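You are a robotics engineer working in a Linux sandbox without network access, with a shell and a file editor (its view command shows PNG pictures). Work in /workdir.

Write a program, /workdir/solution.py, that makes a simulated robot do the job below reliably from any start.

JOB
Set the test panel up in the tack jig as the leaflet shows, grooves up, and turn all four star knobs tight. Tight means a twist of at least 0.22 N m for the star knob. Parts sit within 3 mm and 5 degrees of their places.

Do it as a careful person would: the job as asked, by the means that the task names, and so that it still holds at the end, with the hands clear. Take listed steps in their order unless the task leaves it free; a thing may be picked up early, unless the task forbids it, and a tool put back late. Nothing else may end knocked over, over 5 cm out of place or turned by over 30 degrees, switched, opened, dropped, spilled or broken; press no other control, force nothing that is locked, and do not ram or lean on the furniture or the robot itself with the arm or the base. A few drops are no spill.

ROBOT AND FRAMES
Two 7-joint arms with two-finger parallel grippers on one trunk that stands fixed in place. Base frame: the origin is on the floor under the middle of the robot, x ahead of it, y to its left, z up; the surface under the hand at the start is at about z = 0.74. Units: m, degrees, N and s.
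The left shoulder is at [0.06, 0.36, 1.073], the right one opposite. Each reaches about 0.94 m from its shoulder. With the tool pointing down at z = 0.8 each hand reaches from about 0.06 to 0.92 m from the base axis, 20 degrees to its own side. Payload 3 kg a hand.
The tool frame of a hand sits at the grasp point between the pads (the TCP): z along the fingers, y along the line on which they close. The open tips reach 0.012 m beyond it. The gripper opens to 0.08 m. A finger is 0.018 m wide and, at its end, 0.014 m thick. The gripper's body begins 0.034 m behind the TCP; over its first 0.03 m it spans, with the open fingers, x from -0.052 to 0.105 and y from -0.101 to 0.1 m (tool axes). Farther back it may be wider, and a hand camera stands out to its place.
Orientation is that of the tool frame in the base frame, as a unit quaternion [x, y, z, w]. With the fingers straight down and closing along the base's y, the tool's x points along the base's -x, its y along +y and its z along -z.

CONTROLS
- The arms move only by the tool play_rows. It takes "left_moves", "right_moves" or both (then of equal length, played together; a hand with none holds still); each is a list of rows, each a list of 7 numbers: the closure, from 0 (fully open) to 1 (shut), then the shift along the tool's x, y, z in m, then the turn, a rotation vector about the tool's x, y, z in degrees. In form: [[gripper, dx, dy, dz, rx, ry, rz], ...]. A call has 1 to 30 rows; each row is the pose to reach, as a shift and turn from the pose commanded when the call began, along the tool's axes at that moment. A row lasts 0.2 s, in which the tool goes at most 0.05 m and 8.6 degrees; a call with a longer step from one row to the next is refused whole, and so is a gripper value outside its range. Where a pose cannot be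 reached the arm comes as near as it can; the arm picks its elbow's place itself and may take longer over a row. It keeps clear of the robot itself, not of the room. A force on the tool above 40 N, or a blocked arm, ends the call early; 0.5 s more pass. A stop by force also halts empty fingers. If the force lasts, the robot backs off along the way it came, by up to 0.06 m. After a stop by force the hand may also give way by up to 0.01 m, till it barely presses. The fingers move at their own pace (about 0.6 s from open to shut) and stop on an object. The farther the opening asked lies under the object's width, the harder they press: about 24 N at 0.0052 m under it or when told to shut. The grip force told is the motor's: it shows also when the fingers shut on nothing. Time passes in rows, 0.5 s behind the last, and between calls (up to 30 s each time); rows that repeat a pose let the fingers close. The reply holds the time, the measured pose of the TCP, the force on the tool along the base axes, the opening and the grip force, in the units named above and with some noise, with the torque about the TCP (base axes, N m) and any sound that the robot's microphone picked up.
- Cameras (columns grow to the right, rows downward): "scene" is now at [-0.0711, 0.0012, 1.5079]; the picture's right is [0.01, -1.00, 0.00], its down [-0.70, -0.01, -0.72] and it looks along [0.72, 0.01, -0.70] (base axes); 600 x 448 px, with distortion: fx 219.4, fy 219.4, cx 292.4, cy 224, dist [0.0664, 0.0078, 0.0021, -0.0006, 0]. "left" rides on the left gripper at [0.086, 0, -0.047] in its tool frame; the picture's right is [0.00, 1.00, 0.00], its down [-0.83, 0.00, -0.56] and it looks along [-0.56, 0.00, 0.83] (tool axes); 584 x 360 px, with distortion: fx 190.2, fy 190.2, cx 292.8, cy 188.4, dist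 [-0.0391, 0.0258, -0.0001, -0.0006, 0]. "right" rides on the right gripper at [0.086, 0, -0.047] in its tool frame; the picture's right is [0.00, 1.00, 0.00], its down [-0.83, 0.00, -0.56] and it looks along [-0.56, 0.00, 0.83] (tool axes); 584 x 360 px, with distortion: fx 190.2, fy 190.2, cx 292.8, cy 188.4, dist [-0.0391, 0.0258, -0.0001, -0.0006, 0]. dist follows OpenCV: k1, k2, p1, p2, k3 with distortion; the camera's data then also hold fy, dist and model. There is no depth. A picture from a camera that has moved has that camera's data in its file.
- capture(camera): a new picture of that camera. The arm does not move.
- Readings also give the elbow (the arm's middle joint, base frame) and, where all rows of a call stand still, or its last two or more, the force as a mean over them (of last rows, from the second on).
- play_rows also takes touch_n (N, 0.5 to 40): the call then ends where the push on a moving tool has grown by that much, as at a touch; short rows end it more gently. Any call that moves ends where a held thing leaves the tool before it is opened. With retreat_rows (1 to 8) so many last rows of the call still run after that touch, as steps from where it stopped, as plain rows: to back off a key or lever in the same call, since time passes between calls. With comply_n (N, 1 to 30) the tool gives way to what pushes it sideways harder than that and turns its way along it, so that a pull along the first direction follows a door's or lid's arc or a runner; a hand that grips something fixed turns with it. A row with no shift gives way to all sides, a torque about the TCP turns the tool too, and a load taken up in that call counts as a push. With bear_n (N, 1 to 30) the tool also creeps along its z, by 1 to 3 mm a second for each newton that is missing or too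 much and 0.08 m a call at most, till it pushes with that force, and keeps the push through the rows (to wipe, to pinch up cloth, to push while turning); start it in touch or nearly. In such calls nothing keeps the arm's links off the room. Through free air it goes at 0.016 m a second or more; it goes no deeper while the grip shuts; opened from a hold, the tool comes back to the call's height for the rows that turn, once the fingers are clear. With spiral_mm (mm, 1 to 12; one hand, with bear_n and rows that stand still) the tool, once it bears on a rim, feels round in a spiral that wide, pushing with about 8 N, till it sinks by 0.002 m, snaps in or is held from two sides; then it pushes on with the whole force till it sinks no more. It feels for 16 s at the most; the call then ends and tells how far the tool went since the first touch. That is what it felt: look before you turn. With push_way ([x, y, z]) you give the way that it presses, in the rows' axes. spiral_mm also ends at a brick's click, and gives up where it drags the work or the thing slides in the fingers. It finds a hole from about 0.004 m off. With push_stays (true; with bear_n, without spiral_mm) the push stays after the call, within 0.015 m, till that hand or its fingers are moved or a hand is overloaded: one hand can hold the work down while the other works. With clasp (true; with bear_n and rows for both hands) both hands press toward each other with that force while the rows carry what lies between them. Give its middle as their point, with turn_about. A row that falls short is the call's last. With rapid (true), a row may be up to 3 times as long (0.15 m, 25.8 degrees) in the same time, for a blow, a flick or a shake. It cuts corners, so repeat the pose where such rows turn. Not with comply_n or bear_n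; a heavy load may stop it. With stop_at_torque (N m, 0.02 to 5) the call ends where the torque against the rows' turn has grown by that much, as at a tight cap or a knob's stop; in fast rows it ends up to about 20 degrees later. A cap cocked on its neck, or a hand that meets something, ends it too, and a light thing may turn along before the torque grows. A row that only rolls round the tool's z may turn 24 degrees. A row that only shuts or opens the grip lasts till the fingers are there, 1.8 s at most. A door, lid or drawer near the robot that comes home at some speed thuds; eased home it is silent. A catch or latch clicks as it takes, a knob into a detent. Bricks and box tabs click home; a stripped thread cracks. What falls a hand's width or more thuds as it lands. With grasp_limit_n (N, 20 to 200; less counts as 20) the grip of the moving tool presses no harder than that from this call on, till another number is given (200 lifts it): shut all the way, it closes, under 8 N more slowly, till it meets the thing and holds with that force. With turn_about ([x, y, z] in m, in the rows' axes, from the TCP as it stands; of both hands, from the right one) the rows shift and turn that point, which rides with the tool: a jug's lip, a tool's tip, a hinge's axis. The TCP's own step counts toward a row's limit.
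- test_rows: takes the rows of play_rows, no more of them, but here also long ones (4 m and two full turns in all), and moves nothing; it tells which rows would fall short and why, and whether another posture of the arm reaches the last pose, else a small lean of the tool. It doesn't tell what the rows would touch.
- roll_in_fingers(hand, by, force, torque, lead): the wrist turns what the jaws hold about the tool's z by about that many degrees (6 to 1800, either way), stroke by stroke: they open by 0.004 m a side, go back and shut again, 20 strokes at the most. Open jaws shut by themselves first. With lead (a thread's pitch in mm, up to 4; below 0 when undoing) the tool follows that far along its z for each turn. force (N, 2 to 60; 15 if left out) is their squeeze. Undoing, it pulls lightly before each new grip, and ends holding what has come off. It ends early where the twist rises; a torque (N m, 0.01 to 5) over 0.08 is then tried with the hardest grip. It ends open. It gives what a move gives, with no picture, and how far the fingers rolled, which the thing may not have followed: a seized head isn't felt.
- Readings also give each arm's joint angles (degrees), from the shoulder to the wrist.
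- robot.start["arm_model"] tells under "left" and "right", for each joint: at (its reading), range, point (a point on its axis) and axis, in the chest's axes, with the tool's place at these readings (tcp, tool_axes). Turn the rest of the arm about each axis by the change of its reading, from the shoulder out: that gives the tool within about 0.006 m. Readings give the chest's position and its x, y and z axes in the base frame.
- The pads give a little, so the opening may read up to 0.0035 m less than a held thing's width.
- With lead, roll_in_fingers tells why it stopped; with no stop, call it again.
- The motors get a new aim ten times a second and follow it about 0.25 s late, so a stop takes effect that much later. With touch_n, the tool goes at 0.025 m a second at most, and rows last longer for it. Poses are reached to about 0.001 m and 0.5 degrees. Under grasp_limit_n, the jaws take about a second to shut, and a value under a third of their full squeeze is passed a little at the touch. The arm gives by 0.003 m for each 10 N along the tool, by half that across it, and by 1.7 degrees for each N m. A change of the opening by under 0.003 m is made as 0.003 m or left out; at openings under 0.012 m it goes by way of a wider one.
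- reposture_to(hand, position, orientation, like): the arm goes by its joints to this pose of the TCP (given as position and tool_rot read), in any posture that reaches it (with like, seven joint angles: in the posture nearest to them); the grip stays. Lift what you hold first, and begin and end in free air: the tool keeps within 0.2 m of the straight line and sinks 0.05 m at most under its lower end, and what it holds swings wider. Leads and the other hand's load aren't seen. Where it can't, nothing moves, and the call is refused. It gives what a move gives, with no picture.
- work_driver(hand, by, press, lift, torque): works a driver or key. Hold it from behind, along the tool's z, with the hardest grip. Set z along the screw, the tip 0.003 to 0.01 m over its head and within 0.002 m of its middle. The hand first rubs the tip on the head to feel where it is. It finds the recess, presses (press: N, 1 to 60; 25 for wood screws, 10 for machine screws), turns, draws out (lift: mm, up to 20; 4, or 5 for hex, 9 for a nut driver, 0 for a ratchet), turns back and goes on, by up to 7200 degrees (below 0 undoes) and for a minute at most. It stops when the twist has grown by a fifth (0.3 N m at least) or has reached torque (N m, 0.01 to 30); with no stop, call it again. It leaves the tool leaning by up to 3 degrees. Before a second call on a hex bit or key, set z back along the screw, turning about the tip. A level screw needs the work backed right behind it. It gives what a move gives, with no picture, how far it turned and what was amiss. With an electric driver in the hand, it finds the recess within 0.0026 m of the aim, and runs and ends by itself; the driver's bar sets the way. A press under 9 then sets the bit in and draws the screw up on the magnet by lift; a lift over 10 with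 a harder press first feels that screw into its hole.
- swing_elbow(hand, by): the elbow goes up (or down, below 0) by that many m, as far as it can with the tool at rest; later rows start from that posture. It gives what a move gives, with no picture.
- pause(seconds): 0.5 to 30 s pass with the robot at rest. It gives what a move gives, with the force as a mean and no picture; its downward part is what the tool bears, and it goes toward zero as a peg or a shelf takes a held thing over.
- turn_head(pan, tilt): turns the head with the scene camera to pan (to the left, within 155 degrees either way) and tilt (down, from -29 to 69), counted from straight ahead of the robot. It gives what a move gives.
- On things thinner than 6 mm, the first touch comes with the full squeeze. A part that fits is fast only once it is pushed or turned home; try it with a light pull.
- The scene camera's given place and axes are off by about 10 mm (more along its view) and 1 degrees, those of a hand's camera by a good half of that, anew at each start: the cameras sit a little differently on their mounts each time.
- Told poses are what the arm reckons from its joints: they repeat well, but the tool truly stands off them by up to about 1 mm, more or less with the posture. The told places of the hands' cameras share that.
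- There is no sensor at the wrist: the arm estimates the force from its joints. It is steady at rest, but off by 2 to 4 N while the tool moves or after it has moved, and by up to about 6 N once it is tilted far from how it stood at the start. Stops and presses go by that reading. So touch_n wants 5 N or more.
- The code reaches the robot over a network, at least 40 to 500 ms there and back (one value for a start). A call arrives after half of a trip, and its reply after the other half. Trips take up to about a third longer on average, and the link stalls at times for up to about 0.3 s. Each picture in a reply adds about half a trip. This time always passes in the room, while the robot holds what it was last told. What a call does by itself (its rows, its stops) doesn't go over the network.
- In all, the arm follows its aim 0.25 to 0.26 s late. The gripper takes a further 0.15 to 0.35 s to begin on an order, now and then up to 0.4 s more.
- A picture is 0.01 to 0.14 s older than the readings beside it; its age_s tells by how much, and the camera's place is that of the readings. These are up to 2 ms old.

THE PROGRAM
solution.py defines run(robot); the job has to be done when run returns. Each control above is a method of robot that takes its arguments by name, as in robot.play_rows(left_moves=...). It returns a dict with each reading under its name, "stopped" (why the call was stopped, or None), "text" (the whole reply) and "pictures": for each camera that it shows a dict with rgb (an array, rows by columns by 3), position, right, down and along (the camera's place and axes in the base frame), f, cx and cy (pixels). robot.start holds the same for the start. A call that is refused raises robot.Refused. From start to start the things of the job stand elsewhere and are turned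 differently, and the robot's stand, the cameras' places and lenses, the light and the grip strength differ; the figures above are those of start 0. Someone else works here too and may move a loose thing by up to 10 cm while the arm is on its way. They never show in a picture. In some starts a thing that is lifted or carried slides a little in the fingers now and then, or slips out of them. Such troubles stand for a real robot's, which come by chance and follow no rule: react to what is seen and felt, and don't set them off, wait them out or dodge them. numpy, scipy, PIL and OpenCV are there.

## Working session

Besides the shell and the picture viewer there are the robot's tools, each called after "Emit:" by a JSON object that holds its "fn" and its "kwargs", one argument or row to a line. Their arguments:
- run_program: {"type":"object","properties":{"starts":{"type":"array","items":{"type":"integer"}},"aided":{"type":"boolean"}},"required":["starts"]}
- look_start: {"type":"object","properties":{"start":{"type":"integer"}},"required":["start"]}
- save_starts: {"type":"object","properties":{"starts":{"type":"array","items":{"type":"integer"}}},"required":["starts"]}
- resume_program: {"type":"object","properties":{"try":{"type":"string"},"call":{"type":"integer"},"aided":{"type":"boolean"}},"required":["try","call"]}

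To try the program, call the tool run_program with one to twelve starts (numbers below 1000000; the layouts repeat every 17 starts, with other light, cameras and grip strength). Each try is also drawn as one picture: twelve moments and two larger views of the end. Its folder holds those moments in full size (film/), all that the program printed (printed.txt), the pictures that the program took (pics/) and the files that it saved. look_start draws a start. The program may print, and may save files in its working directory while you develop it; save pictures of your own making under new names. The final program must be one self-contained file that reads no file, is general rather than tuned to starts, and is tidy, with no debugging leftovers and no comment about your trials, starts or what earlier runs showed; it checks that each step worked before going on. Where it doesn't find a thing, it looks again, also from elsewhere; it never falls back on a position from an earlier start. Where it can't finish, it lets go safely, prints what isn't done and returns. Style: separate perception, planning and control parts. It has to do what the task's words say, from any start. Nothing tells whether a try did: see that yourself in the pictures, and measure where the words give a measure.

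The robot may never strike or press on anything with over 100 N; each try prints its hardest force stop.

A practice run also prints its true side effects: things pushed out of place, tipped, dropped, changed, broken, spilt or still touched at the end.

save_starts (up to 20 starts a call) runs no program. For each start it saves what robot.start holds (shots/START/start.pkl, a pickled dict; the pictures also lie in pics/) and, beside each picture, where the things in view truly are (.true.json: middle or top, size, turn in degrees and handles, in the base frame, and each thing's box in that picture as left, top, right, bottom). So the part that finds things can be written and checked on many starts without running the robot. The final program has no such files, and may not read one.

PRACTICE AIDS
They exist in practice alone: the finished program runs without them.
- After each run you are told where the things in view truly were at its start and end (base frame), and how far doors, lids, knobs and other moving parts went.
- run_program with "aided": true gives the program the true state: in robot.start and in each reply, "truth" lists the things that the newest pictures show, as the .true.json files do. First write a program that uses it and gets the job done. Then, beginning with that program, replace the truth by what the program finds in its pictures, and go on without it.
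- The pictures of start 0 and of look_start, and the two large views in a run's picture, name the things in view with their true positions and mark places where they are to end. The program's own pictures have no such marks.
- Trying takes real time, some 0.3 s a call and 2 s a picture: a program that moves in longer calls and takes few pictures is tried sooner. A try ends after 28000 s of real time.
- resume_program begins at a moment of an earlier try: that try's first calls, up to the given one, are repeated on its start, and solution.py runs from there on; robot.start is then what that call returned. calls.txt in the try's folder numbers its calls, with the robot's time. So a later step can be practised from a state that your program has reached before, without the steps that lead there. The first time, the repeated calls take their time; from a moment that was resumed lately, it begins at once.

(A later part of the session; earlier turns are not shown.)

```bash
cd /workdir/dev; cat src/30_edges.py src/40_finding.py
```

```text
# ======================================================================
# Perception: pictures and edge fitting
# ======================================================================

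class HandCamera:
    """A hand's camera: where it is said to sit on the tool, and where it is found to sit."""

    def __init__(self, told):
        self.told = told
        self.error = np.zeros(6)
        self.table_tone = None

    @property
    def mount(self):
        return self.told @ Pose.twist(self.error)


def ramp(values, low, high):
    return np.clip((values - low) / (high - low), 0, 1)


def camera_pose(picture):
    u, _, vt = np.linalg.svd(np.array([picture["right"], picture["down"], picture["along"]], float).T)
    return Pose(picture["position"], u @ vt)


class View:
    """One picture with its camera; hand pictures also know the tool's pose and opening."""

    def __init__(self, picture, camera=None, opening=0.08):
        self.lens = Lens(picture)
        self.told = camera_pose(picture)
        self.camera = camera
        self.opening = opening
        self.rgb = np.asarray(picture["rgb"])[..., :3]
        self.smooth = cv2.GaussianBlur(self.rgb.astype(np.float32), (0, 0), 0.6)
        self.tool = self.told @ camera.told.inv() if camera else None
        self.blockers = [(gripper_model(round(opening, 3), False), self.tool)] if camera else []

    @property
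    def pose(self):
        return self.told @ Pose.twist(self.camera.error) if self.camera else self.told

    def project(self, points, pose=None):
        pose = pose or self.pose
        return self.lens.project((points - pose.p) @ pose.R)

    def ground(self, pixels, z):
        """The points at height z that these pixels show."""
        pose = self.pose
        ways = self.lens.rays(pixels) @ pose.R.T
        return pose.p + ways * ((z - pose.p[2]) / np.minimum(ways[:, 2:], -1e-3))

    def frames(self, points, margin=3):
        """Which points fall inside the picture."""
        pose = self.pose
        q = (points - pose.p) @ pose.R
        uv = self.lens.project(q)
        h, w = self.rgb.shape[:2]
        return ((q[..., 2] > 0.02) & (uv[..., 0] > margin) & (uv[..., 0] < w - 1 - margin)
                & (uv[..., 1] > margin) & (uv[..., 1] < h - 1 - margin))

    def shows(self, points, others=(), grow=0.002):
        """Which points are in the picture and behind neither the gripper nor the other (model, pose) pairs."""
        seen = self.frames(points)
        eye = self.pose.p
        for (model, pose), margin in [(b, grow) for b in self.blockers] + [(o, 0.0) for o in others]:
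            index = np.flatnonzero(seen)
            seen[index[model.hides(pose, eye, points[index], margin)]] = False
        return seen

    @cached_property
    def tone(self):
        """Per pixel: log(red / green), log(blue / green) and log(green)."""
        logs = np.log(cv2.GaussianBlur(self.rgb.astype(np.float32), (0, 0), 0.9) + 4)
        return np.dstack([logs[..., 0] - logs[..., 1], logs[..., 2] - logs[..., 1], logs[..., 1]])

    @cached_property
    def colours(self):
        """How much each pixel looks like each material, judged against the table top in the same picture."""
        table = self.camera.table_tone
        for _ in range(2):
            like = self.tone[(np.abs(self.tone - table) < (0.06, 0.08, 0.9)).all(-1)]
            if len(like) > 3000:
                table = np.median(like, axis=0)
        red, blue, light = np.moveaxis(self.tone - table.astype(np.float32), -1, 0)
        neutral = ramp(blue, 0.10, 0.24) * ramp(blue, 0.58, 0.44)
        return {"metal": neutral * ramp(light, -1.4, -0.9),
                "black": np.maximum(neutral * ramp(light, 0.5, 0.0), ramp(light, -0.8, -1.1) * ramp(red, 0.2, 0.1)),
                "dark": neutral * ramp(light, -0.15, -0.40),
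                "blue": ramp(blue, 0.40, 0.60),
                "copper": ramp(red, 0.07, 0.20),
                "yellow": ramp(blue, -0.25, -0.55) * ramp(red, 0.25, 0.12),
                "brass": ramp(blue, -0.05, -0.25),
                "table": ramp(np.abs(blue), 0.20, 0.10) * ramp(np.abs(red), 0.14, 0.07) * ramp(light, -1.0, -0.7)}

    @cached_property
    def clear(self):
        """A mask of the pixels that the gripper leaves free."""
        h, w = self.rgb.shape[:2]
        pixels = np.stack(np.meshgrid(np.arange(0, w, 2), np.arange(0, h, 2)), -1)
        free = self.shows(self.pose(unit(self.lens.rays(pixels)) * 0.3), grow=0.001).reshape(pixels.shape[:2])
        return cv2.resize(cv2.erode(free.astype(np.float32), np.ones((3, 3)), borderValue=0), (w, h))

    def sample(self, pixels, image=None):
        image = self.smooth if image is None else image
        shape = pixels.shape[:-1]
        flat = pixels.reshape(-1, 2).astype(np.float32)
        padded = np.zeros((-(-len(flat) // 256) * 256 + 256, 2), np.float32)
        padded[:len(flat)] = flat
        values = cv2.remap(image, padded.reshape(-1, 256, 2), None, cv2.INTER_LINEAR, borderMode=cv2.BORDER_REPLICATE)
        return values.reshape(-1, *image.shape[2:])[:len(flat)].reshape(*shape, *image.shape[2:])


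class EdgeSet:
    """The visible edge points of a posed model in one view, and the picture edges found next to them."""

    STEP = 0.5

    def __init__(self, view, model, pose, others=(), choose=None, rim_only=False):
        self.view, self.model = view, model
        points = pose(model.points)
        to_eye = unit(view.pose.p - points)
        facing_upper = ((model.upper @ pose.R.T) * to_eye).sum(1)
        facing_lower = ((model.lower @ pose.R.T) * to_eye).sum(1)
        outline = facing_upper * facing_lower < 0
        usable = outline | (model.sharp & (np.maximum(facing_upper, facing_lower) > 0))
        if choose is not None:
            usable &= choose(model, facing_upper, facing_lower)
        index = np.flatnonzero(usable)
        index = index[view.shows(points[index], [(model, pose), *others])]
        pixels = view.project(points[index])
        along = view.project(points[index] + 0.001 * model.tangents[index] @ pose.R.T) - pixels
        long_enough = np.linalg.norm(along, axis=1) > 0.15
        self.index, self.pixels, self.along = index[long_enough], pixels[long_enough], unit(along[long_enough])
        self.local = model.points[self.index]
        self.normal = self.along[:, ::-1] * (1, -1)
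        front = np.where((facing_upper > 0)[:, None], model.upper, model.lower)[self.index]
        back = np.where((facing_upper > 0)[:, None], model.lower, model.upper)[self.index]
        outward = unit(back - front * (back * front).sum(1, keepdims=True)) @ pose.R.T
        away = view.project(points[self.index] + 0.001 * outward) - self.pixels
        self.normal *= np.where((away * self.normal).sum(1) < 0, -1, 1)[:, None]
        if rim_only and len(self.index):
            beside = view.pose(unit(view.lens.rays(self.pixels + 2 * self.normal)) * 2.0)
            rim = ~model.hides(pose, view.pose.p, beside) | (model.tags[self.index] == "hole")
            self.index, self.pixels, self.along, self.normal, self.local = (
                values[rim] for values in (self.index, self.pixels, self.along, self.normal, self.local))

    def profiles(self, reach, image=None):
        """Picture values across each edge point, from inside the face outward."""
        offsets = np.arange(-reach - 1, reach + 1.01, self.STEP)
        spots = (self.pixels[:, None, None] + offsets[None, :, None, None] * self.normal[:, None, None]
                 + np.array([-1.0, 0.0, 1.0])[None, None, :, None] * self.along[:, None, None])
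        return offsets, self.view.sample(spots, image).mean(2)

    def search(self, reach, polarity=None, floor=3.0):
        """Find the edge near each point. Polarity is +1 for a face brighter than its outside, -1 for darker."""
        offsets, values = self.profiles(reach)
        change = values[:, 2:] - values[:, :-2]
        grey = change.mean(2)
        strength = np.sqrt(grey ** 2 + 4 * ((change - grey[..., None]) ** 2).mean(2))
        if polarity is not None:
            sign = polarity[self.index][:, None]
            strength = np.where(sign == 0, strength, np.maximum(-sign * grey, 0))
        return self._take_peaks(offsets[1:-1], strength, reach, floor)

    def search_colour(self, reach, colour):
        """Find, near each point, where this colour ends."""
        offsets, values = self.profiles(reach + 1, self.view.colours[colour])
        return self._take_peaks(offsets[3:-3], np.maximum(values[:, :-6] - values[:, 6:], 0), reach, 0.15)

    def _take_peaks(self, offsets, strength, reach, floor):
        inner = strength[:, 1:-1]
        peak = (inner >= strength[:, :-2]) & (inner > strength[:, 2:])
        merit = np.where(peak, np.sqrt(inner), 0) * np.exp(-0.5 * (offsets[1:-1] / (0.7 * reach)) ** 2)
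        best = merit.argmax(1) + 1
        rows = np.arange(len(best))
        a, b, c = strength[rows, best - 1], strength[rows, best], strength[rows, best + 1]
        fraction = np.clip(0.5 * (a - c) / np.minimum(a - 2 * b + c, -1e-6), -0.5, 0.5)
        self.offset = offsets[best] + fraction * self.STEP
        self.found = self.pixels + self.offset[:, None] * self.normal
        self.weight = np.where(merit.max(1, initial=0) > 0, np.clip((b - floor) / (3 * floor), 0, 1), 0)
        return self

    def misfit(self, pose, camera=None):
        """Pixels from the model's edges at this pose to the edges that were found."""
        return ((self.view.project(pose(self.local), camera) - self.found) * self.normal).sum(1)

    def matched(self, within=1.0):
        return (np.abs(self.offset) < within) & (self.weight > 0.1)


def robust_fit(misfit, weight, start, spread, scale, rounds=3):
    """Gauss-Newton with Cauchy weights; the parameters are drawn toward zero with the given spreads."""
    x = np.array(start, float)
    for _ in range(rounds):
        r = misfit(x)
        J = np.column_stack([(misfit(x + step) - r) / 1e-5 for step in np.eye(len(x)) * 1e-5])
        w = weight / (1 + (r / scale) ** 2) / max(scale, 1.0) ** 2
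        prior = 1 / np.asarray(spread, float) ** 2
        information = J.T @ (J * w[:, None]) + np.diag(prior)
        x -= np.linalg.solve(information, J.T @ (w * r) + prior * x)
    return x, information
# ======================================================================
# Perception: finding the jig and the parts
# ======================================================================

@dataclass(eq=False)
class Thing:
    """A part at a pose, how well pictures showed it there, and whether that was from close by and several sides."""
    kind: Kind
    pose: Pose
    score: float = 0.0
    sure: bool = False

    @property
    def body(self):
        return self.kind.model, self.pose

    @property
    def centre(self):
        return self.pose(self.kind.middle)

    @property
    def is_upright(self):
        return self.pose.tilt < 3

    def distance_to(self, pose):
        """How far the part would have to move at any point to be at this pose, or at one that looks the same."""
        corners = self.kind.model.corners
        return min(np.linalg.norm((self.pose @ symmetry)(corners) - pose(corners), axis=1).max() for symmetry in self.kind.symmetries)


class TopView:
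    """Several pictures laid over each other as one map of a level plane."""

    CELL = 0.0025

    def __init__(self, views, low, high):
        self.views = views
        xs, ys = (np.arange(low[k], high[k], self.CELL) for k in (0, 1))
        self.cells = np.stack(np.meshgrid(xs, ys, indexing="ij"), -1)

    def layer(self, colour, z):
        """The share of this colour in each cell at height z; near and steep views count most, unseen cells are 0.4."""
        points = np.dstack([self.cells, np.full(self.cells.shape[:2], z)]).astype(np.float32)
        total, weight = 0.4e-4, 1e-4
        for view in self.views:
            way = view.pose.p - points
            fineness = ramp(way[..., 2] / np.linalg.norm(way, axis=-1) ** 3, 1.5, 40)
            share, clear = np.moveaxis(view.sample(view.project(points), np.dstack([view.colours[colour], view.clear])), -1, 0)
            total, weight = total + fineness * clear * share, weight + fineness * clear
        return (total / weight).astype(np.float32)

    def table_outline(self, z):
        """The convex outline of the table top."""
        mask = cv2.morphologyEx((self.layer("table", z) > 0.6).astype(np.uint8), cv2.MORPH_OPEN, np.ones((7, 7)))
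        _, labels, stats, _ = cv2.connectedComponentsWithStats(mask)
        large = np.isin(labels, 1 + np.flatnonzero(stats[1:, 4] > 0.2 * stats[1:, 4].max()))
        return cv2.convexHull(self.cells[large].astype(np.float32))

    def within(self, pose, half):
        return (np.abs((self.cells - pose.p[:2]) @ pose.R[:2, :2]) < half).all(-1)

    def rectangles(self, colour, z, half, yaws, count, taken=(), least=0.3):
        """The best level poses for a rectangle of this colour and half size, clear of the taken things."""
        share = self.layer(colour, z)
        for thing in taken:
            share[self.within(thing.pose, thing.kind.half + 0.002)] = 0
        reach = int((np.hypot(*half) + 0.012) / self.CELL)
        grid = np.stack(np.meshgrid(*[np.arange(-reach, reach + 1) * self.CELL] * 2, indexing="ij"), -1)
        best, best_yaw = np.full(share.shape, -1.0), np.zeros(share.shape)
        for yaw in yaws:
            beyond = (np.abs(grid @ turn(UP, yaw)[:2, :2]) - half).max(-1)
            inside, ring = ramp(beyond, 0.001, -0.001), ramp(np.abs(beyond - 0.006), 0.005, 0.003)
            score = cv2.filter2D(share, -1, (inside / inside.sum() - ring / ring.sum()).astype(np.float32))
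            best_yaw[score > best] = yaw
            best = np.maximum(best, score)
        found = []
        while len(found) < count and best.max() > least:
            cell = np.unravel_index(best.argmax(), best.shape)
            found.append(Pose.flat(*self.cells[cell], z, best_yaw[cell]))
            best[self.within(found[-1], np.array(half) * 1.4 + 0.004)] = -1
        return found


def nudged(pose, v):
    """The pose shifted by v[0:3] and turned about the vertical by v[3] radians."""
    return Pose(pose.p + v[:3], turn(UP, np.degrees(v[3])) @ pose.R)


def jig_edges(model, facing_upper, facing_lower):
    fittings = np.isin(model.tags, ("frame", "rail", "hole"))
    return (model.upper[:, 2] > 0.99) & (fittings | ((model.tags == "plate") & (facing_lower < 0)))


JIG_POLARITY = np.where(JIG.model.tags == "plate", 0, 1)


def find_jig(views, table_z):
    """The rough pose of the jig: the dark rectangle of its plate."""
    z = table_z + PLATE_THICKNESS
    top = TopView(views, (0.35, -0.5), (1.1, 0.5))
    found = top.rectangles(JIG.colour, z, (0.110, 0.140), np.arange(-45, 46, 3), 1, least=0.35)
    return found[0] if found else None


def calibrate(views, jig):
    """Fit the jig's pose and the camera's mounting error to pictures from several sides; None if they don't agree."""
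    camera, x = views[0].camera, np.zeros(10)
    for reach in (12, 12, 9, 7, 5, 4, 3, 2, 2):
        sets = [EdgeSet(view, JIG.model, nudged(jig, x), choose=jig_edges).search(reach, JIG_POLARITY) for view in views]

        def misfit(v):
            return np.concatenate([e.misfit(nudged(jig, v), e.view.told @ Pose.twist(v[4:])) for e in sets])

        spread = [0.05, 0.05, 0.01, 0.2] + [0.01] * 3 + [0.02] * 3
        x, _ = robust_fit(misfit, np.concatenate([e.weight for e in sets]), x, spread, max(reach / 4, 0.5))
        camera.error = x[4:]
    return nudged(jig, x) if np.concatenate([e.matched() for e in sets]).mean() > 0.8 else None


def top_edges(model, facing_upper, facing_lower):
    return model.upper[:, 2] > 0.6


def telling_edges(kind, pose, view, others):
    """Bright metal mirrors the table in its sides, so only its top shows well; other parts show by their outline."""
    if kind.colour == "metal":
        return EdgeSet(view, kind.model, pose, others, top_edges)
    return EdgeSet(view, kind.model, pose, others, rim_only=True)


def fit_upright(kind, pose, views, others=(), by_colour=True):
    """Slide and turn an upright part till its edges meet those in the pictures, at first perhaps by its colour."""
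    x = np.zeros(4)
    views = [v for v in views if v.frames(pose(kind.model.corners)).mean() > 0.3]
    for reach in ((9, 5, 3, 2) if by_colour else (6, 4, 3, 2)) if views else ():
        sets = [telling_edges(kind, nudged(pose, x), view, others) for view in views]
        sets = [e.search_colour(reach, kind.colour) if by_colour and reach > 3 else e.search(reach) for e in sets]
        x, _ = robust_fit(lambda v: np.concatenate([e.misfit(nudged(pose, v)) for e in sets]),
                          np.concatenate([e.weight for e in sets]), x, (0.01, 0.01, 1e-5, 0.2), max(reach / 4, 0.5), 2)
    pose = nudged(pose, x)
    return Thing(kind, pose, likeness(kind, pose, views, others))


def top_points(kind, pose):
    points, normals = kind.model.skin
    return pose(points[(normals @ pose.R.T)[:, 2] > 0.8])


def likeness(kind, pose, views, others=()):
    """From 0 to 1: how well the pictures show this part at this pose, by its colour and its edges."""
    tops = top_points(kind, pose)
    fills, edges = [], []
    for view in views:
        seen = view.shows(tops, [(kind.model, pose), *others])
        if seen.mean() > 0.25:
            fills.append(view.sample(view.project(tops[seen]), view.colours[kind.colour]))
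            e = telling_edges(kind, pose, view, others).search(2.5, floor=3.0)
            edges.append(e.weight * np.exp(-0.5 * (e.offset / 0.9) ** 2))
    if not edges or not len(np.concatenate(edges)):
        return 0.0
    return float(ramp(np.concatenate(fills).mean(), 0.2, 0.8) * np.concatenate(edges).mean())


def refit(kind, pose, views, others):
    """An upright part that should be about at this pose, as the pictures show it."""
    return max((fit_upright(kind, pose, views, others, by_colour) for by_colour in (True, False)), key=lambda fit: fit.score)


def is_in_sight(thing, views, others):
    """Whether at least two pictures show most of the thing's top from close by."""
    tops = top_points(thing.kind, thing.pose)
    return sum((view.shows(tops, [thing.body, *others]) & (np.linalg.norm(tops - view.pose.p, axis=1) < 0.3)).mean() > 0.6
               for view in views) >= 2


def is_gone(thing, view, others):
    """Whether the picture plainly shows bare table where the thing should be."""
    tops = top_points(thing.kind, thing.pose)
    seen = view.shows(tops, [thing.body, *others]) & (np.linalg.norm(tops - view.pose.p, axis=1) < 0.35)
    return seen.mean() > 0.5 and view.sample(view.project(tops[seen]), view.colours["table"]).mean() > 0.45


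def guesses(kind, top, table_z, count, taken):
    """Rough poses at which the map shows something like this part's top."""
    half, height, foot = kind.half, kind.height, table_z
    yaws = np.arange(0, 180, 3 if kind.is_long else 15)
    if kind in (MIDDLE, SILL):
        half, height = (0.024, 0.080), 0.027
    elif kind is KNOB:
        half, yaws = (0.015, 0.015), (0,)
    elif kind is PIN:
        half, yaws, foot = (0.009, 0.009), (0,), table_z + RACK_FLOOR
    return [pose.raised(-height) for pose in top.rectangles(kind.colour, foot + height, half, yaws, count, taken, 0.2)]


def best_fit(kinds, guess, views, others):
    """The likeliest part near a rough pose, among these kinds and the turns that look alike from afar."""
    fits = []
    for kind in kinds:
        plank = kind in (MIDDLE, SILL)
        for angle, step in itertools.product({SILL: (0, 180), TAB: (0, 90), KNOB: (0, 20, 40)}.get(kind, (0,)),
                                             (-0.006, 0, 0.006) if plank else (0,)):
            fits.append(fit_upright(kind, guess @ Pose.flat(step, 0, 0, angle), views, others, by_colour=not plank))
    return max(fits, key=lambda thing: thing.score)


def overlap(a, b):
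    return (a.kind.model.distance(a.pose.inv()(b.pose(b.kind.model.cloud))) < -0.003).any()


def stands_alone(thing, views, known):
    """From 0 to 1: whether there is table top round the part, and its looks aren't just those of a known thing."""
    (a, b), steps = thing.kind.half + 0.010, np.linspace(-1, 1, 12)
    ring = thing.pose([point for t in steps for s in SIGNS for point in ((s * a, t * b, 0), (t * a, s * b, 0))])
    tops = top_points(thing.kind, thing.pose)[::3]
    grey = [other.body for other in known if other.kind.colour in ("metal", "black", "dark")]
    around, fresh = [], []
    for view in views:
        spots = ring[view.shows(ring, [thing.body, *(other.body for other in known)])]
        around += list(view.sample(view.project(spots), view.colours["table"] + view.colours["yellow"]))
        behind = view.ground(view.project(tops), thing.pose.p[2])
        if view.shows(tops).mean() > 0.5:
            fresh.append(view.shows(behind, grey).mean())
    return float(ramp(np.mean(around or [1]), 0.3, 0.6) * ramp(max(fresh, default=0), 0.2, 0.6))


def find_parts(top, table_z, wanted, known=(), least=0.35):
    """Upright parts on the table: up to wanted[kind] of each kind, apart from the known things."""
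    found = []
    for group in ((CLAMP, BACKING), (MIDDLE, SILL), (KNOB, TAB, PIN), (RACK,)):
        taken, fits = [*known, *found], []
        others = [thing.body for thing in taken]
        for kinds in [group] if SILL in group else [(kind,) for kind in group]:
            count = sum(wanted.get(kind, 0) for kind in kinds)
            apart = [thing for thing in taken if {thing.kind, kinds[0]} != {PIN, RACK}]
            for guess in guesses(kinds[0], top, table_z, count + 5, apart) if count else ():
                near = sorted(top.views, key=lambda view: np.linalg.norm(view.pose.p - guess.p))[:4]
                if stands_alone(Thing(kinds[0], guess), near, apart) > 0.2:
                    fits.append(best_fit(kinds, guess, near, others))
                    fits[-1].score *= stands_alone(fits[-1], near, apart)
        for thing in sorted(fits, key=lambda thing: -thing.score):
            room = sum(other.kind is thing.kind for other in found) < wanted.get(thing.kind, 0)
            clash = any(overlap(other, thing) for other in (*known, *found) if {thing.kind, other.kind} != {PIN, RACK})
            if room and thing.score > least and not clash:
                found.append(thing)
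    return found


def fit_jig(jig, view, others):
    """The jig's pose as this one picture shows it, which takes out the arm's own error at this place."""
    x = np.zeros(4)
    for reach in (5, 3, 2):
        edges = EdgeSet(view, JIG.model, nudged(jig, x), others, jig_edges).search(reach, JIG_POLARITY)
        x, _ = robust_fit(lambda v: edges.misfit(nudged(jig, v)), 0.3 * edges.weight, x,
                          (0.001, 0.001, 0.0003, 0.01), max(reach / 4, 0.5), 2)
    return nudged(jig, x)


def fit_held(kind, held, view, others):
    """Shift a part between the pads till its edges meet those in the picture; the pose is in the tool's frame."""
    x = np.zeros(3)
    for reach in (5, 4, 3, 2):
        edges = EdgeSet(view, kind.model, view.tool @ held.shifted(x), others).search(reach)
        x, _ = robust_fit(lambda v: edges.misfit(view.tool @ held.shifted(v)), 0.3 * edges.weight, x,
                          (0.003, 0.0005, 0.001), max(reach / 4, 0.5), 2)
    return held.shifted(x)
```

```bash
cd /workdir/dev; cat src/45_search.py src/50_reach.py
```

```text
# ======================================================================
# Perception: a part that may lie any way
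# ======================================================================

DIRECTIONS = 8


def edge_maps(view):
    """For each of some directions across an edge: per pixel, from 0 to 1, whether such an edge runs through it."""
    image = 20 * np.sqrt(view.smooth + 20)
    gx, gy = (cv2.Sobel(image, cv2.CV_32F, *order) / 8 for order in ((1, 0), (0, 1)))
    strengths, crests = [], []
    for angle in np.arange(DIRECTIONS) * np.pi / DIRECTIONS:
        cos, sin = float(np.cos(angle)), float(np.sin(angle))
        x, y = np.meshgrid(np.arange(-3, 4), np.arange(-3, 4))
        along = np.exp(-((x * cos + y * sin) / 0.6) ** 2 - ((y * cos - x * sin) / 2.2) ** 2)
        change = cv2.filter2D(gx * cos + gy * sin, -1, along / along.sum())
        grey = change.mean(2)
        strength = np.sqrt(grey ** 2 + 4 * ((change - grey[..., None]) ** 2).mean(2))
        beside = [cv2.warpAffine(strength, np.array([[1, 0, k * cos], [0, 1, k * sin]]), grey.shape[::-1]) for k in (1, -1, 3, -3)]
        crests.append(np.where(strength >= np.maximum(*beside[:2]), strength - np.minimum(*beside[2:]), 0))
        strengths.append(strength)
    strengths = np.array(strengths)
    return (ramp(np.array(crests), 1.2, 6.0) * ramp(strengths / (strengths.max(0) + 1e-6), 0.7, 0.9)).astype(np.float32)


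def widened(image, width):
    """Each value also counts nearby, fading out at about twice this many pixels."""
    result = grown = image
    for step in range(1, int(2 * width) + 1):
        grown = cv2.dilate(grown, cv2.getStructuringElement(cv2.MORPH_CROSS if step % 2 else cv2.MORPH_RECT, (3, 3)))
        result = np.maximum(result, grown * np.float32(np.exp(-0.5 * (step / width) ** 2)))
    return result


class Evidence:
    """What one picture shows of a kind of part, beyond the known things."""

    def __init__(self, view, kind, known, table_z):
        self.view, self.kind, self.eye = view, kind, view.pose
        h, w = view.rgb.shape[:2]
        pixels = np.stack(np.meshgrid(np.arange(0, w, 2), np.arange(0, h, 2)), -1) + 0.5
        ways = unit(view.lens.rays(pixels)) @ self.eye.R.T
        ranges = [(table_z - self.eye.p[2]) / np.minimum(ways[:, 2], -1e-3)]
        ranges += [thing.kind.model.ranges(thing.pose, self.eye.p, ways) for thing in known]
        alike = np.array([False] + [TINTS[thing.kind.colour] == TINTS[kind.colour] for thing in known])[np.argmin(ranges, axis=0)]
        alike = cv2.resize(cv2.dilate(alike.reshape(pixels.shape[:2]).astype(np.float32), np.ones((3, 3))), (w, h))
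        depth = cv2.resize(np.min(ranges, axis=0).reshape(pixels.shape[:2]).astype(np.float32), (w, h))
        self.depth = np.where(view.clear > 0.5, depth + 0.004, 0)
        self.fill = np.array([np.minimum(view.colours[kind.colour] - 0.5, 0.5 - 0.5 * alike), 2 * view.colours["brass"] - 0.7])
        self.explained = np.zeros((DIRECTIONS, h, w), np.float32)
        for thing in known:
            model = thing.kind.model
            _, spot, _ = self.trace(model.points[model.sharp][None], model.tangents[model.sharp][None], thing.pose.R[None], thing.pose.p[None])
            for shift in (-1, 0, 1):
                self.explained[(spot[0] + shift) % DIRECTIONS, spot[1], spot[2]] = 1
        self.explained = np.array([cv2.dilate(layer, cv2.getStructuringElement(cv2.MORPH_ELLIPSE, (7, 7))) for layer in self.explained])
        self.edges = edge_maps(view) * (1 - self.explained) * view.clear
        self.merits = {}

    def merit(self, width):
        """Per direction and pixel: what an edge of the part earns there, if it may be this many pixels off."""
        if width not in self.merits:
            near = np.array([widened(layer, width) for layer in self.edges])
            chance = np.array([cv2.GaussianBlur(layer, (0, 0), 4 + 2 * width) for layer in near])
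            self.merits[width] = near - 0.7 * chance - 0.2 * (1 - self.explained)
        return self.merits[width]

    def sees(self, points):
        """Which points, given in the camera's axes, are in plain sight, and their rows and columns."""
        u, v = np.moveaxis(np.rint(self.view.lens.project(points)).astype(np.int32), -1, 0)
        h, w = self.depth.shape
        u, v = np.clip(u, 0, w - 1), np.clip(v, 0, h - 1)
        seen = (points[..., 2] > 0.03) & ((points * points).sum(-1) < self.depth[v, u] ** 2)
        return seen, v[seen], u[seen]

    def trace(self, points, tangents, R, p):
        """For edge points at many poses: whose each visible one is, its direction and pixel, and its pixels per metre."""
        turns = (self.eye.R.T @ R).transpose(0, 2, 1)
        points, tangents = points @ turns + ((p - self.eye.p) @ self.eye.R)[:, None], tangents @ turns
        seen, rows, columns = self.sees(points)
        points, tangents = points[seen], tangents[seen]
        along = (tangents[:, :2] - points[:, :2] * (tangents[:, 2:] / points[:, 2:])) / points[:, 2:]
        direction = np.rint(np.arctan2(along[:, 0], -along[:, 1]) * DIRECTIONS / np.pi).astype(int) % DIRECTIONS
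        return np.nonzero(seen)[0], (direction, rows, columns), np.minimum(np.hypot(*along.T), 7) * self.view.lens.f[0]

    def support(self, R, p, width, count):
        """For many poses: the pixels of edge that speak for the part there, less those against, and the most there could be."""
        model = self.kind.model
        samples, lengths = model.aspects
        aspect = (np.einsum("nij,ni->nj", R, self.eye.p - p - R @ self.kind.middle) @ BEARINGS.T).argmax(1)
        index = samples[aspect, :count]
        owner, spot, size = self.trace(model.points[index], model.tangents[index], R, p)
        size *= lengths[aspect][owner] / count
        merit, most = np.bincount(owner, self.merit(width)[spot] * size, len(p)), np.bincount(owner, size, len(p))
        pick = np.linspace(0, len(model.skin[0]) - 1, count).astype(int)
        points, normals = (values[pick] for values in model.skin)
        on_top = R[:, 2] @ normals.T > (0.5 if self.kind.colour == "metal" else -0.5)
        owner, index = np.nonzero(on_top & model.skin_aspects[aspect][:, pick])
        seen, rows, columns = self.sees((np.einsum("nij,nj->ni", R[owner], points[index]) + p[owner] - self.eye.p) @ self.eye.R)
        on_hub = (points[index[seen], 2] < 0.0119) & (self.kind is KNOB)
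        fill = np.bincount(owner[seen], self.fill[on_hub.astype(int), rows, columns], len(p)) / (np.bincount(owner[seen], minlength=len(p)) + 1)
        return merit + 0.3 * fill * most, most

    def novelty(self, points):
        """How much that isn't explained shows about each point, and whether it is in sight."""
        edges = cv2.GaussianBlur(self.edges.max(0), (0, 0), 8)
        image = ramp(edges, 0.0, 0.12) + cv2.GaussianBlur(2 * np.maximum(self.fill[0], 0), (0, 0), 3)
        seen, rows, columns = self.sees((points - self.eye.p) @ self.eye.R)
        values = np.zeros(len(points))
        values[seen] = image[rows, columns]
        return values, seen


TINTS = {"metal": "grey", "dark": "grey", "black": "grey", "blue": "blue", "copper": "copper", "yellow": "yellow"}


class Terrain:
    """The height of the table and the known things on it."""

    CELL = 0.002

    def __init__(self, things, table_z):
        self.heights = np.full((750, 1000), table_z, np.float32)
        for thing in things:
            points = thing.pose(thing.kind.model.cloud)
            np.maximum.at(self.heights, self.cell(points), points[:, 2])
        self.heights = cv2.erode(cv2.dilate(self.heights, np.ones((3, 3))), np.ones((4, 4)))

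    def cell(self, points):
        return (np.clip(points[..., 0] / self.CELL, 0, 749).astype(int), np.clip((points[..., 1] + 1) / self.CELL, 0, 999).astype(int))

    def settle(self, kind, R, middles):
        """The positions at which the part touches down when it is let down in these orientations at these places."""
        cloud = kind.model.cloud
        cloud = np.vstack([cloud[:: len(cloud) // 150 + 1], kind.model.corners[:: len(kind.model.corners) // 50 + 1]])
        p = middles - R @ kind.middle
        points = cloud @ R.transpose(0, 2, 1) + p[:, None]
        return p + UP * (self.heights[self.cell(points)] - points[..., 2]).max(1)[:, None]


def total_support(evidences, R, p, width, count):
    merit = np.zeros(len(p))
    for start in range(0, len(p), 4000):
        part = slice(start, start + 4000)
        merit[part] = sum(evidence.support(R[part], p[part], width, count)[0] for evidence in evidences)
    return merit


def best_apart(kind, R, p, merit, count, size):
    """The indices of the best poses, with just one of those that nearly fill the same space."""
    axes = R[:, :, 1 if kind.is_long else 2] * kind.model.radius
    keys = np.floor(np.column_stack([p + R @ kind.middle, axes]) / size).astype(int)
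    order = np.argsort(-merit)[:count * 30]
    return order[np.sort(np.unique(keys[order], axis=0, return_index=True)[1])][:count]


def rough_poses(kind, evidences, terrain, area):
    """Scatter the part over the places where the pictures show something new, and breed the poses that fit best."""
    rng = np.random.default_rng(0)
    spots = np.column_stack([area, terrain.heights[terrain.cell(area)]])
    interest = np.zeros(len(spots))
    for height in (0.012, 0.025, 0.04) if kind.is_long else (0.012, 0.025):
        values, seen = np.sum([evidence.novelty(spots + UP * height) for evidence in evidences], axis=0)
        interest = np.maximum(interest, values / (seen + 0.7))
    chances = interest ** 5 + 1e-9
    count = 40000
    middles = spots[rng.choice(len(spots), count, p=chances / chances.sum())] + rng.normal(0, 0.003, (count, 3))
    rests = np.array([rest.R for rest in kind.rests])[rng.integers(len(kind.rests), size=count)]
    tilts = rng.normal(0, (0.15 if kind.is_long else 0.35, 0.35, 0), (count, 3)) * (rng.random((count, 1)) < 0.4)
    R = (Rotation.from_rotvec(UP * rng.uniform(0, 2 * np.pi, (count, 1))) * Rotation.from_rotvec(tilts)).as_matrix() @ rests
    p = np.vstack([terrain.settle(kind, R[i:i + 4000], middles[i:i + 4000]) for i in range(0, count, 4000)])
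    merit = total_support(evidences, R, p, 4, 32)
    for width, points, keep, size in ((4, 48, 300, 0.006), (4, 48, 200, 0.004), (2.5, 64, 120, 0.003), (2.5, 64, 80, 0.002),
                                      (1.5, 96, 50, 0.0015), (1.5, 96, 30, 0.001), (1.5, 160, 20, 0.0007)):
        best = np.repeat(best_apart(kind, R, p, merit, keep, 3 * size + 0.006), 6000 // keep // (points // 48))
        R, p = jiggled(kind, R[best], p[best], size * np.append(False, best[1:] == best[:-1]), terrain, rng)
        merit = total_support(evidences, R, p, width, points)
    return [Pose(p[i], R[i]) for i in best_apart(kind, R, p, merit, 4, 0.015)]


def jiggled(kind, R, p, sizes, terrain, rng):
    """The poses shifted and turned at random, so that the part's ends move by about these sizes, and set down again."""
    extent = np.ptp(kind.model.corners, axis=0) / 2
    sizes = sizes[:, None] * (rng.random((len(p), 6)) < 0.5) * rng.normal(size=(len(p), 6))
    middles = p + R @ kind.middle + np.einsum("nij,nj->ni", R, sizes[:, :3] * (1, 3 if kind.is_long else 1, 1))
    R = R @ Rotation.from_rotvec(sizes[:, 3:] / np.sqrt(extent @ extent - extent ** 2)).as_matrix()
    return R, terrain.settle(kind, R, middles)


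def fit_freely(kind, pose, views, others, reaches=(4, 3, 2, 2)):
    """Shift and turn a part in every way till its edges meet those in the pictures."""
    x, middle = np.zeros(6), Pose(kind.middle)

    def moved(v):
        return pose @ middle @ Pose.twist(v) @ middle.inv()

    for reach in reaches:
        sets = [EdgeSet(view, kind.model, moved(x), others).search(reach) for view in views]
        x, _ = robust_fit(lambda v: np.concatenate([e.misfit(moved(v)) for e in sets]),
                          np.concatenate([e.weight for e in sets]), x, [0.004] * 3 + [0.1] * 3, max(reach / 4, 0.5), 2)
    return moved(x)


def squared_up(kind, pose, terrain):
    """The pose put right if the part nearly lies flat on something, in one of its rests."""
    centre, corners = pose(kind.middle), pose(kind.model.corners)
    levels = np.unique(terrain.heights[terrain.cell(pose(kind.model.cloud))])
    options = [(0.0045, pose)]
    for rest, symmetry in itertools.product(kind.rests, kind.symmetries):
        up = pose.R @ (rest @ symmetry).R[2]
        if up[2] > 0.97:
            level = pose.turned(np.cross(up, UP), np.degrees(np.arccos(min(up[2], 1))), centre)
            gaps = levels - level(kind.model.corners)[:, 2].min()
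            level = level.raised(gaps[np.abs(gaps).argmin()])
            options.append((np.linalg.norm(level(kind.model.corners) - corners, axis=1).max(), level))
    return min(options, key=lambda option: option[0])[1]


def find_lying(kind, views, known, table_z, area, hints=()):
    """The likeliest pose of a part over these spots, however it lies; the hints are poses that it may well be at."""
    evidences = [Evidence(view, kind, known, table_z) for view in views]
    terrain, middle = Terrain(known, table_z), Pose(kind.middle)
    others = [thing.body for thing in known]
    poses = rough_poses(kind, evidences, terrain, area)
    for axis, angle in (((0, 1, 0), 90), ((0, 1, 0), 180), ((0, 1, 0), 270), ((1, 0, 0), 180), (UP, 90), (UP, 180)):
        poses.append(poses[0] @ middle @ Pose(R=turn(axis, angle)) @ middle.inv())
    poses = [fit_freely(kind, pose, views, others) for pose in (*poses, *hints)]
    R, p = np.array([pose.R for pose in poses]), np.array([pose.p for pose in poses])
    merit, most = np.sum([evidence.support(R, p, 1.0, 160) for evidence in evidences], axis=0)
    best = merit.argmax()
    found = Thing(kind, poses[best], merit[best] / (most[best] + 100))
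    found.pose = next((hint for hint in hints if found.distance_to(hint) < 0.003), None) or squared_up(kind, found.pose, terrain)
    return found


def identify(kind, views, known, table_z, area, hints):
    """The likeliest part of this kind over these spots; it scores higher if the search for upright parts finds the same."""
    top = TopView(views, area.min(0) - kind.half.max(), area.max(0) + kind.half.max())
    standing = find_parts(top, table_z, {kind: 1}, known)
    if kind is PIN:
        standing = [pin for pin in standing if any(other.kind is RACK and overlap(other, pin) for other in known)]
    found = find_lying(kind, views, known, table_z, area, [thing.pose for thing in standing] + hints)
    found.score += 0.08 * any(found.distance_to(thing.pose) < 0.003 for thing in standing)
    return found


def offset_in_grip(thing, view, known, table_z):
    """How far along the pads a part that has just been gripped lies from where it should."""
    shifts = MM * np.arange(-1, 1, 0.02) * (thing.kind.half.max() / MM + 10)
    p = thing.pose.p + shifts[:, None] * unit(view.tool.R[:, 0] * (1, 1, 0))
    merit, most = Evidence(view, thing.kind, known, table_z).support(np.tile(thing.pose.R, (len(p), 1, 1)), p, 1.5, 160)
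    merit = merit / (most.mean() + 1)
    note('  grip', M(shifts[merit.argmax()]), round(merit.max(), 2), round(merit[np.abs(shifts) < 0.004].max(), 2))
    return abs(shifts[(merit + 0.02 * (np.abs(shifts) < 0.004)).argmax()])


def find_held(kind, held, view, known, table_z):
    """The pose in the tool's frame of a part that may have slid down between the pads, and swung if it is long.

    Changes that are smaller than one picture can tell are left out."""
    down = unit((-UP @ view.tool.R) * (1, 0, 1))
    ways = np.array([down, (0, 1, 0), np.cross(down, (0, 1, 0))])
    along, swings = (np.arange(-3, 4), (-12, -9, -6, -4, 0, 4, 6, 9, 12)) if kind.is_long else ((0,), (0,))
    moves = np.array(list(itertools.product(np.arange(-2, 14, 0.5), (-0.8, -0.4, 0, 0.4, 0.8), along, swings)))
    turns = Rotation.from_rotvec(moves[:, 3:] * (0, 1, 0), degrees=True).as_matrix()
    R, p = turns @ held.R, turns @ held.p + MM * moves[:, :3] @ ways
    merit, most = Evidence(view, kind, known, table_z).support(view.tool.R @ R, view.tool(p), 1.5, 96)
    merit = merit / (most.mean() + 1)
    best = (merit - 0.005 * np.minimum(np.abs(moves[:, :3]).sum(1), 8) - 0.1 * (moves[:, 3] != 0)).argmax()
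    note('  slide', moves[best], round(merit[best], 2))
    seen = Pose(p[best], R[best])
    if kind.is_long:
        seen = fit_held(kind, seen, view, [thing.body for thing in known])
    slide = (seen(kind.middle) - held(kind.middle)) @ down
    return (seen if kind.is_long else held.shifted(down * slide)).shifted(-down * slide * (slide < 0.002))
# ======================================================================
# Planning: what an arm can reach
# ======================================================================

MAX_OPENING = 0.08
POINTING_DOWN = np.diag([-1.0, 1.0, -1.0])


def reading_pose(reply, side):
    return Pose(reply[side + "_position"], Rotation.from_quat(reply[side + "_tool_rot"]).as_matrix())


def hand_pose(position, yaw=0.0, lean=0.0):
    """The tool pointing down, turned about the vertical, then leant about its closing line toward its camera."""
    return Pose(position, turn(UP, yaw) @ turn((0, 1, 0), -lean) @ POINTING_DOWN)


class Reach:
    """The limits of one arm: how far its wrist gets from its shoulder, and how far its hand turns."""

    ARM_LENGTH, LEAST_SPARE = 0.7194, 0.006
    WRIST_BEHIND_TOOL, WRIST_OFF_AXIS = 0.207, 0.088
    ROLL_RANGE = (-200.0, 114.0)

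    def __init__(self, start, side):
        self.shoulder = np.array(start["chest position"]) + start["arm_model"][side]["point"][0]
        self.sign = 1 if side == "left" else -1
        self.failed = []

    def wrist(self, pose):
        """From the shoulder to the middle of the wrist."""
        axis = pose.R[:, 2]
        offset = pose.p - self.WRIST_BEHIND_TOOL * axis - self.shoulder
        return offset - self.WRIST_OFF_AXIS * unit(offset - axis * (offset @ axis))

    def spare(self, pose):
        """Metres by which the arm is short of its full stretch."""
        return self.ARM_LENGTH - float(np.linalg.norm(self.wrist(pose)))

    def roll(self, pose):
        """About what the last joint reads at this pose, with the elbow up."""
        x, y, _ = (unit(self.wrist(pose)) - 0.5 * UP) @ pose.R
        centre = np.mean(self.ROLL_RANGE)
        return centre + wrap(-self.sign * np.degrees(np.arctan2(y, -x)) - centre)

    def split(self, pose):
        """The tool's orientation as a swing away from straight down and a yaw within the wrist's range."""
        axis = np.cross(-UP, pose.R[:, 2])
        swing = unit(axis) * np.arctan2(np.linalg.norm(axis), -pose.R[2, 2])
        yaw = Pose(R=Rotation.from_rotvec(-swing).as_matrix() @ pose.R @ POINTING_DOWN).yaw
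        x, y, _ = self.wrist(pose)
        about = self.sign * self.roll(pose) + np.degrees(np.arctan2(y, x))
        return swing, about + wrap(yaw - about)

    def allows(self, pose):
        return self.spare(pose) > self.LEAST_SPARE and self.ROLL_RANGE[0] < self.roll(pose) < self.ROLL_RANGE[1]

    def effort(self, pose):
        """A cost for standing at this pose: near the stretch, near the wrist's stop, or where a move has failed."""
        roll = self.roll(pose) - np.mean(self.ROLL_RANGE)
        failures = sum(np.linalg.norm(pose.p - other.p) < 0.02 and pose.angle_to(other) < 5 for other in self.failed)
        return ramp(self.spare(pose), 0.035, 0.006) ** 2 + 0.3 * (roll / 150) ** 4 + failures

    def drawn_in(self, pose, spare):
        """The pose, moved level toward the shoulder till the arm has this much to spare."""
        way = unit((self.shoulder - pose.p) * (1, 1, 0))
        for _ in range(4):
            pose = pose.shifted(way * max(spare - self.spare(pose), 0))
        return pose

    def bearing(self, point):
        return float(np.degrees(np.arctan2(*(point - self.shoulder)[1::-1])))

    def blend(self, start, goal, shares):
        """Poses at these shares of the straight way, with the hand turning the way its wrist allows."""
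        (swing_a, yaw_a), (swing_b, yaw_b) = self.split(start), self.split(goal)
        return [Pose(start.p + (goal.p - start.p) * t,
                     Rotation.from_rotvec(swing_a + (swing_b - swing_a) * t).as_matrix()
                     @ turn(UP, yaw_a + (yaw_b - yaw_a) * t) @ POINTING_DOWN) for t in shares]

    def turning(self, start, goal):
        (swing_a, yaw_a), (swing_b, yaw_b) = self.split(start), self.split(goal)
        return abs(yaw_b - yaw_a) + np.degrees(np.linalg.norm(swing_b - swing_a))

    def between(self, start, goal, step=0.04):
        """The rows of the straight way, easing in and out."""
        length = max(np.linalg.norm(goal.p - start.p) / step, self.turning(start, goal) / 7.5)
        count = int(np.ceil(length)) + 2 if length > 1 else 1
        pace = np.minimum(np.minimum(np.arange(1, count + 1), np.arange(count, 0, -1)) / 3, 1)
        return self.blend(start, goal, np.cumsum(pace) / pace.sum())
```

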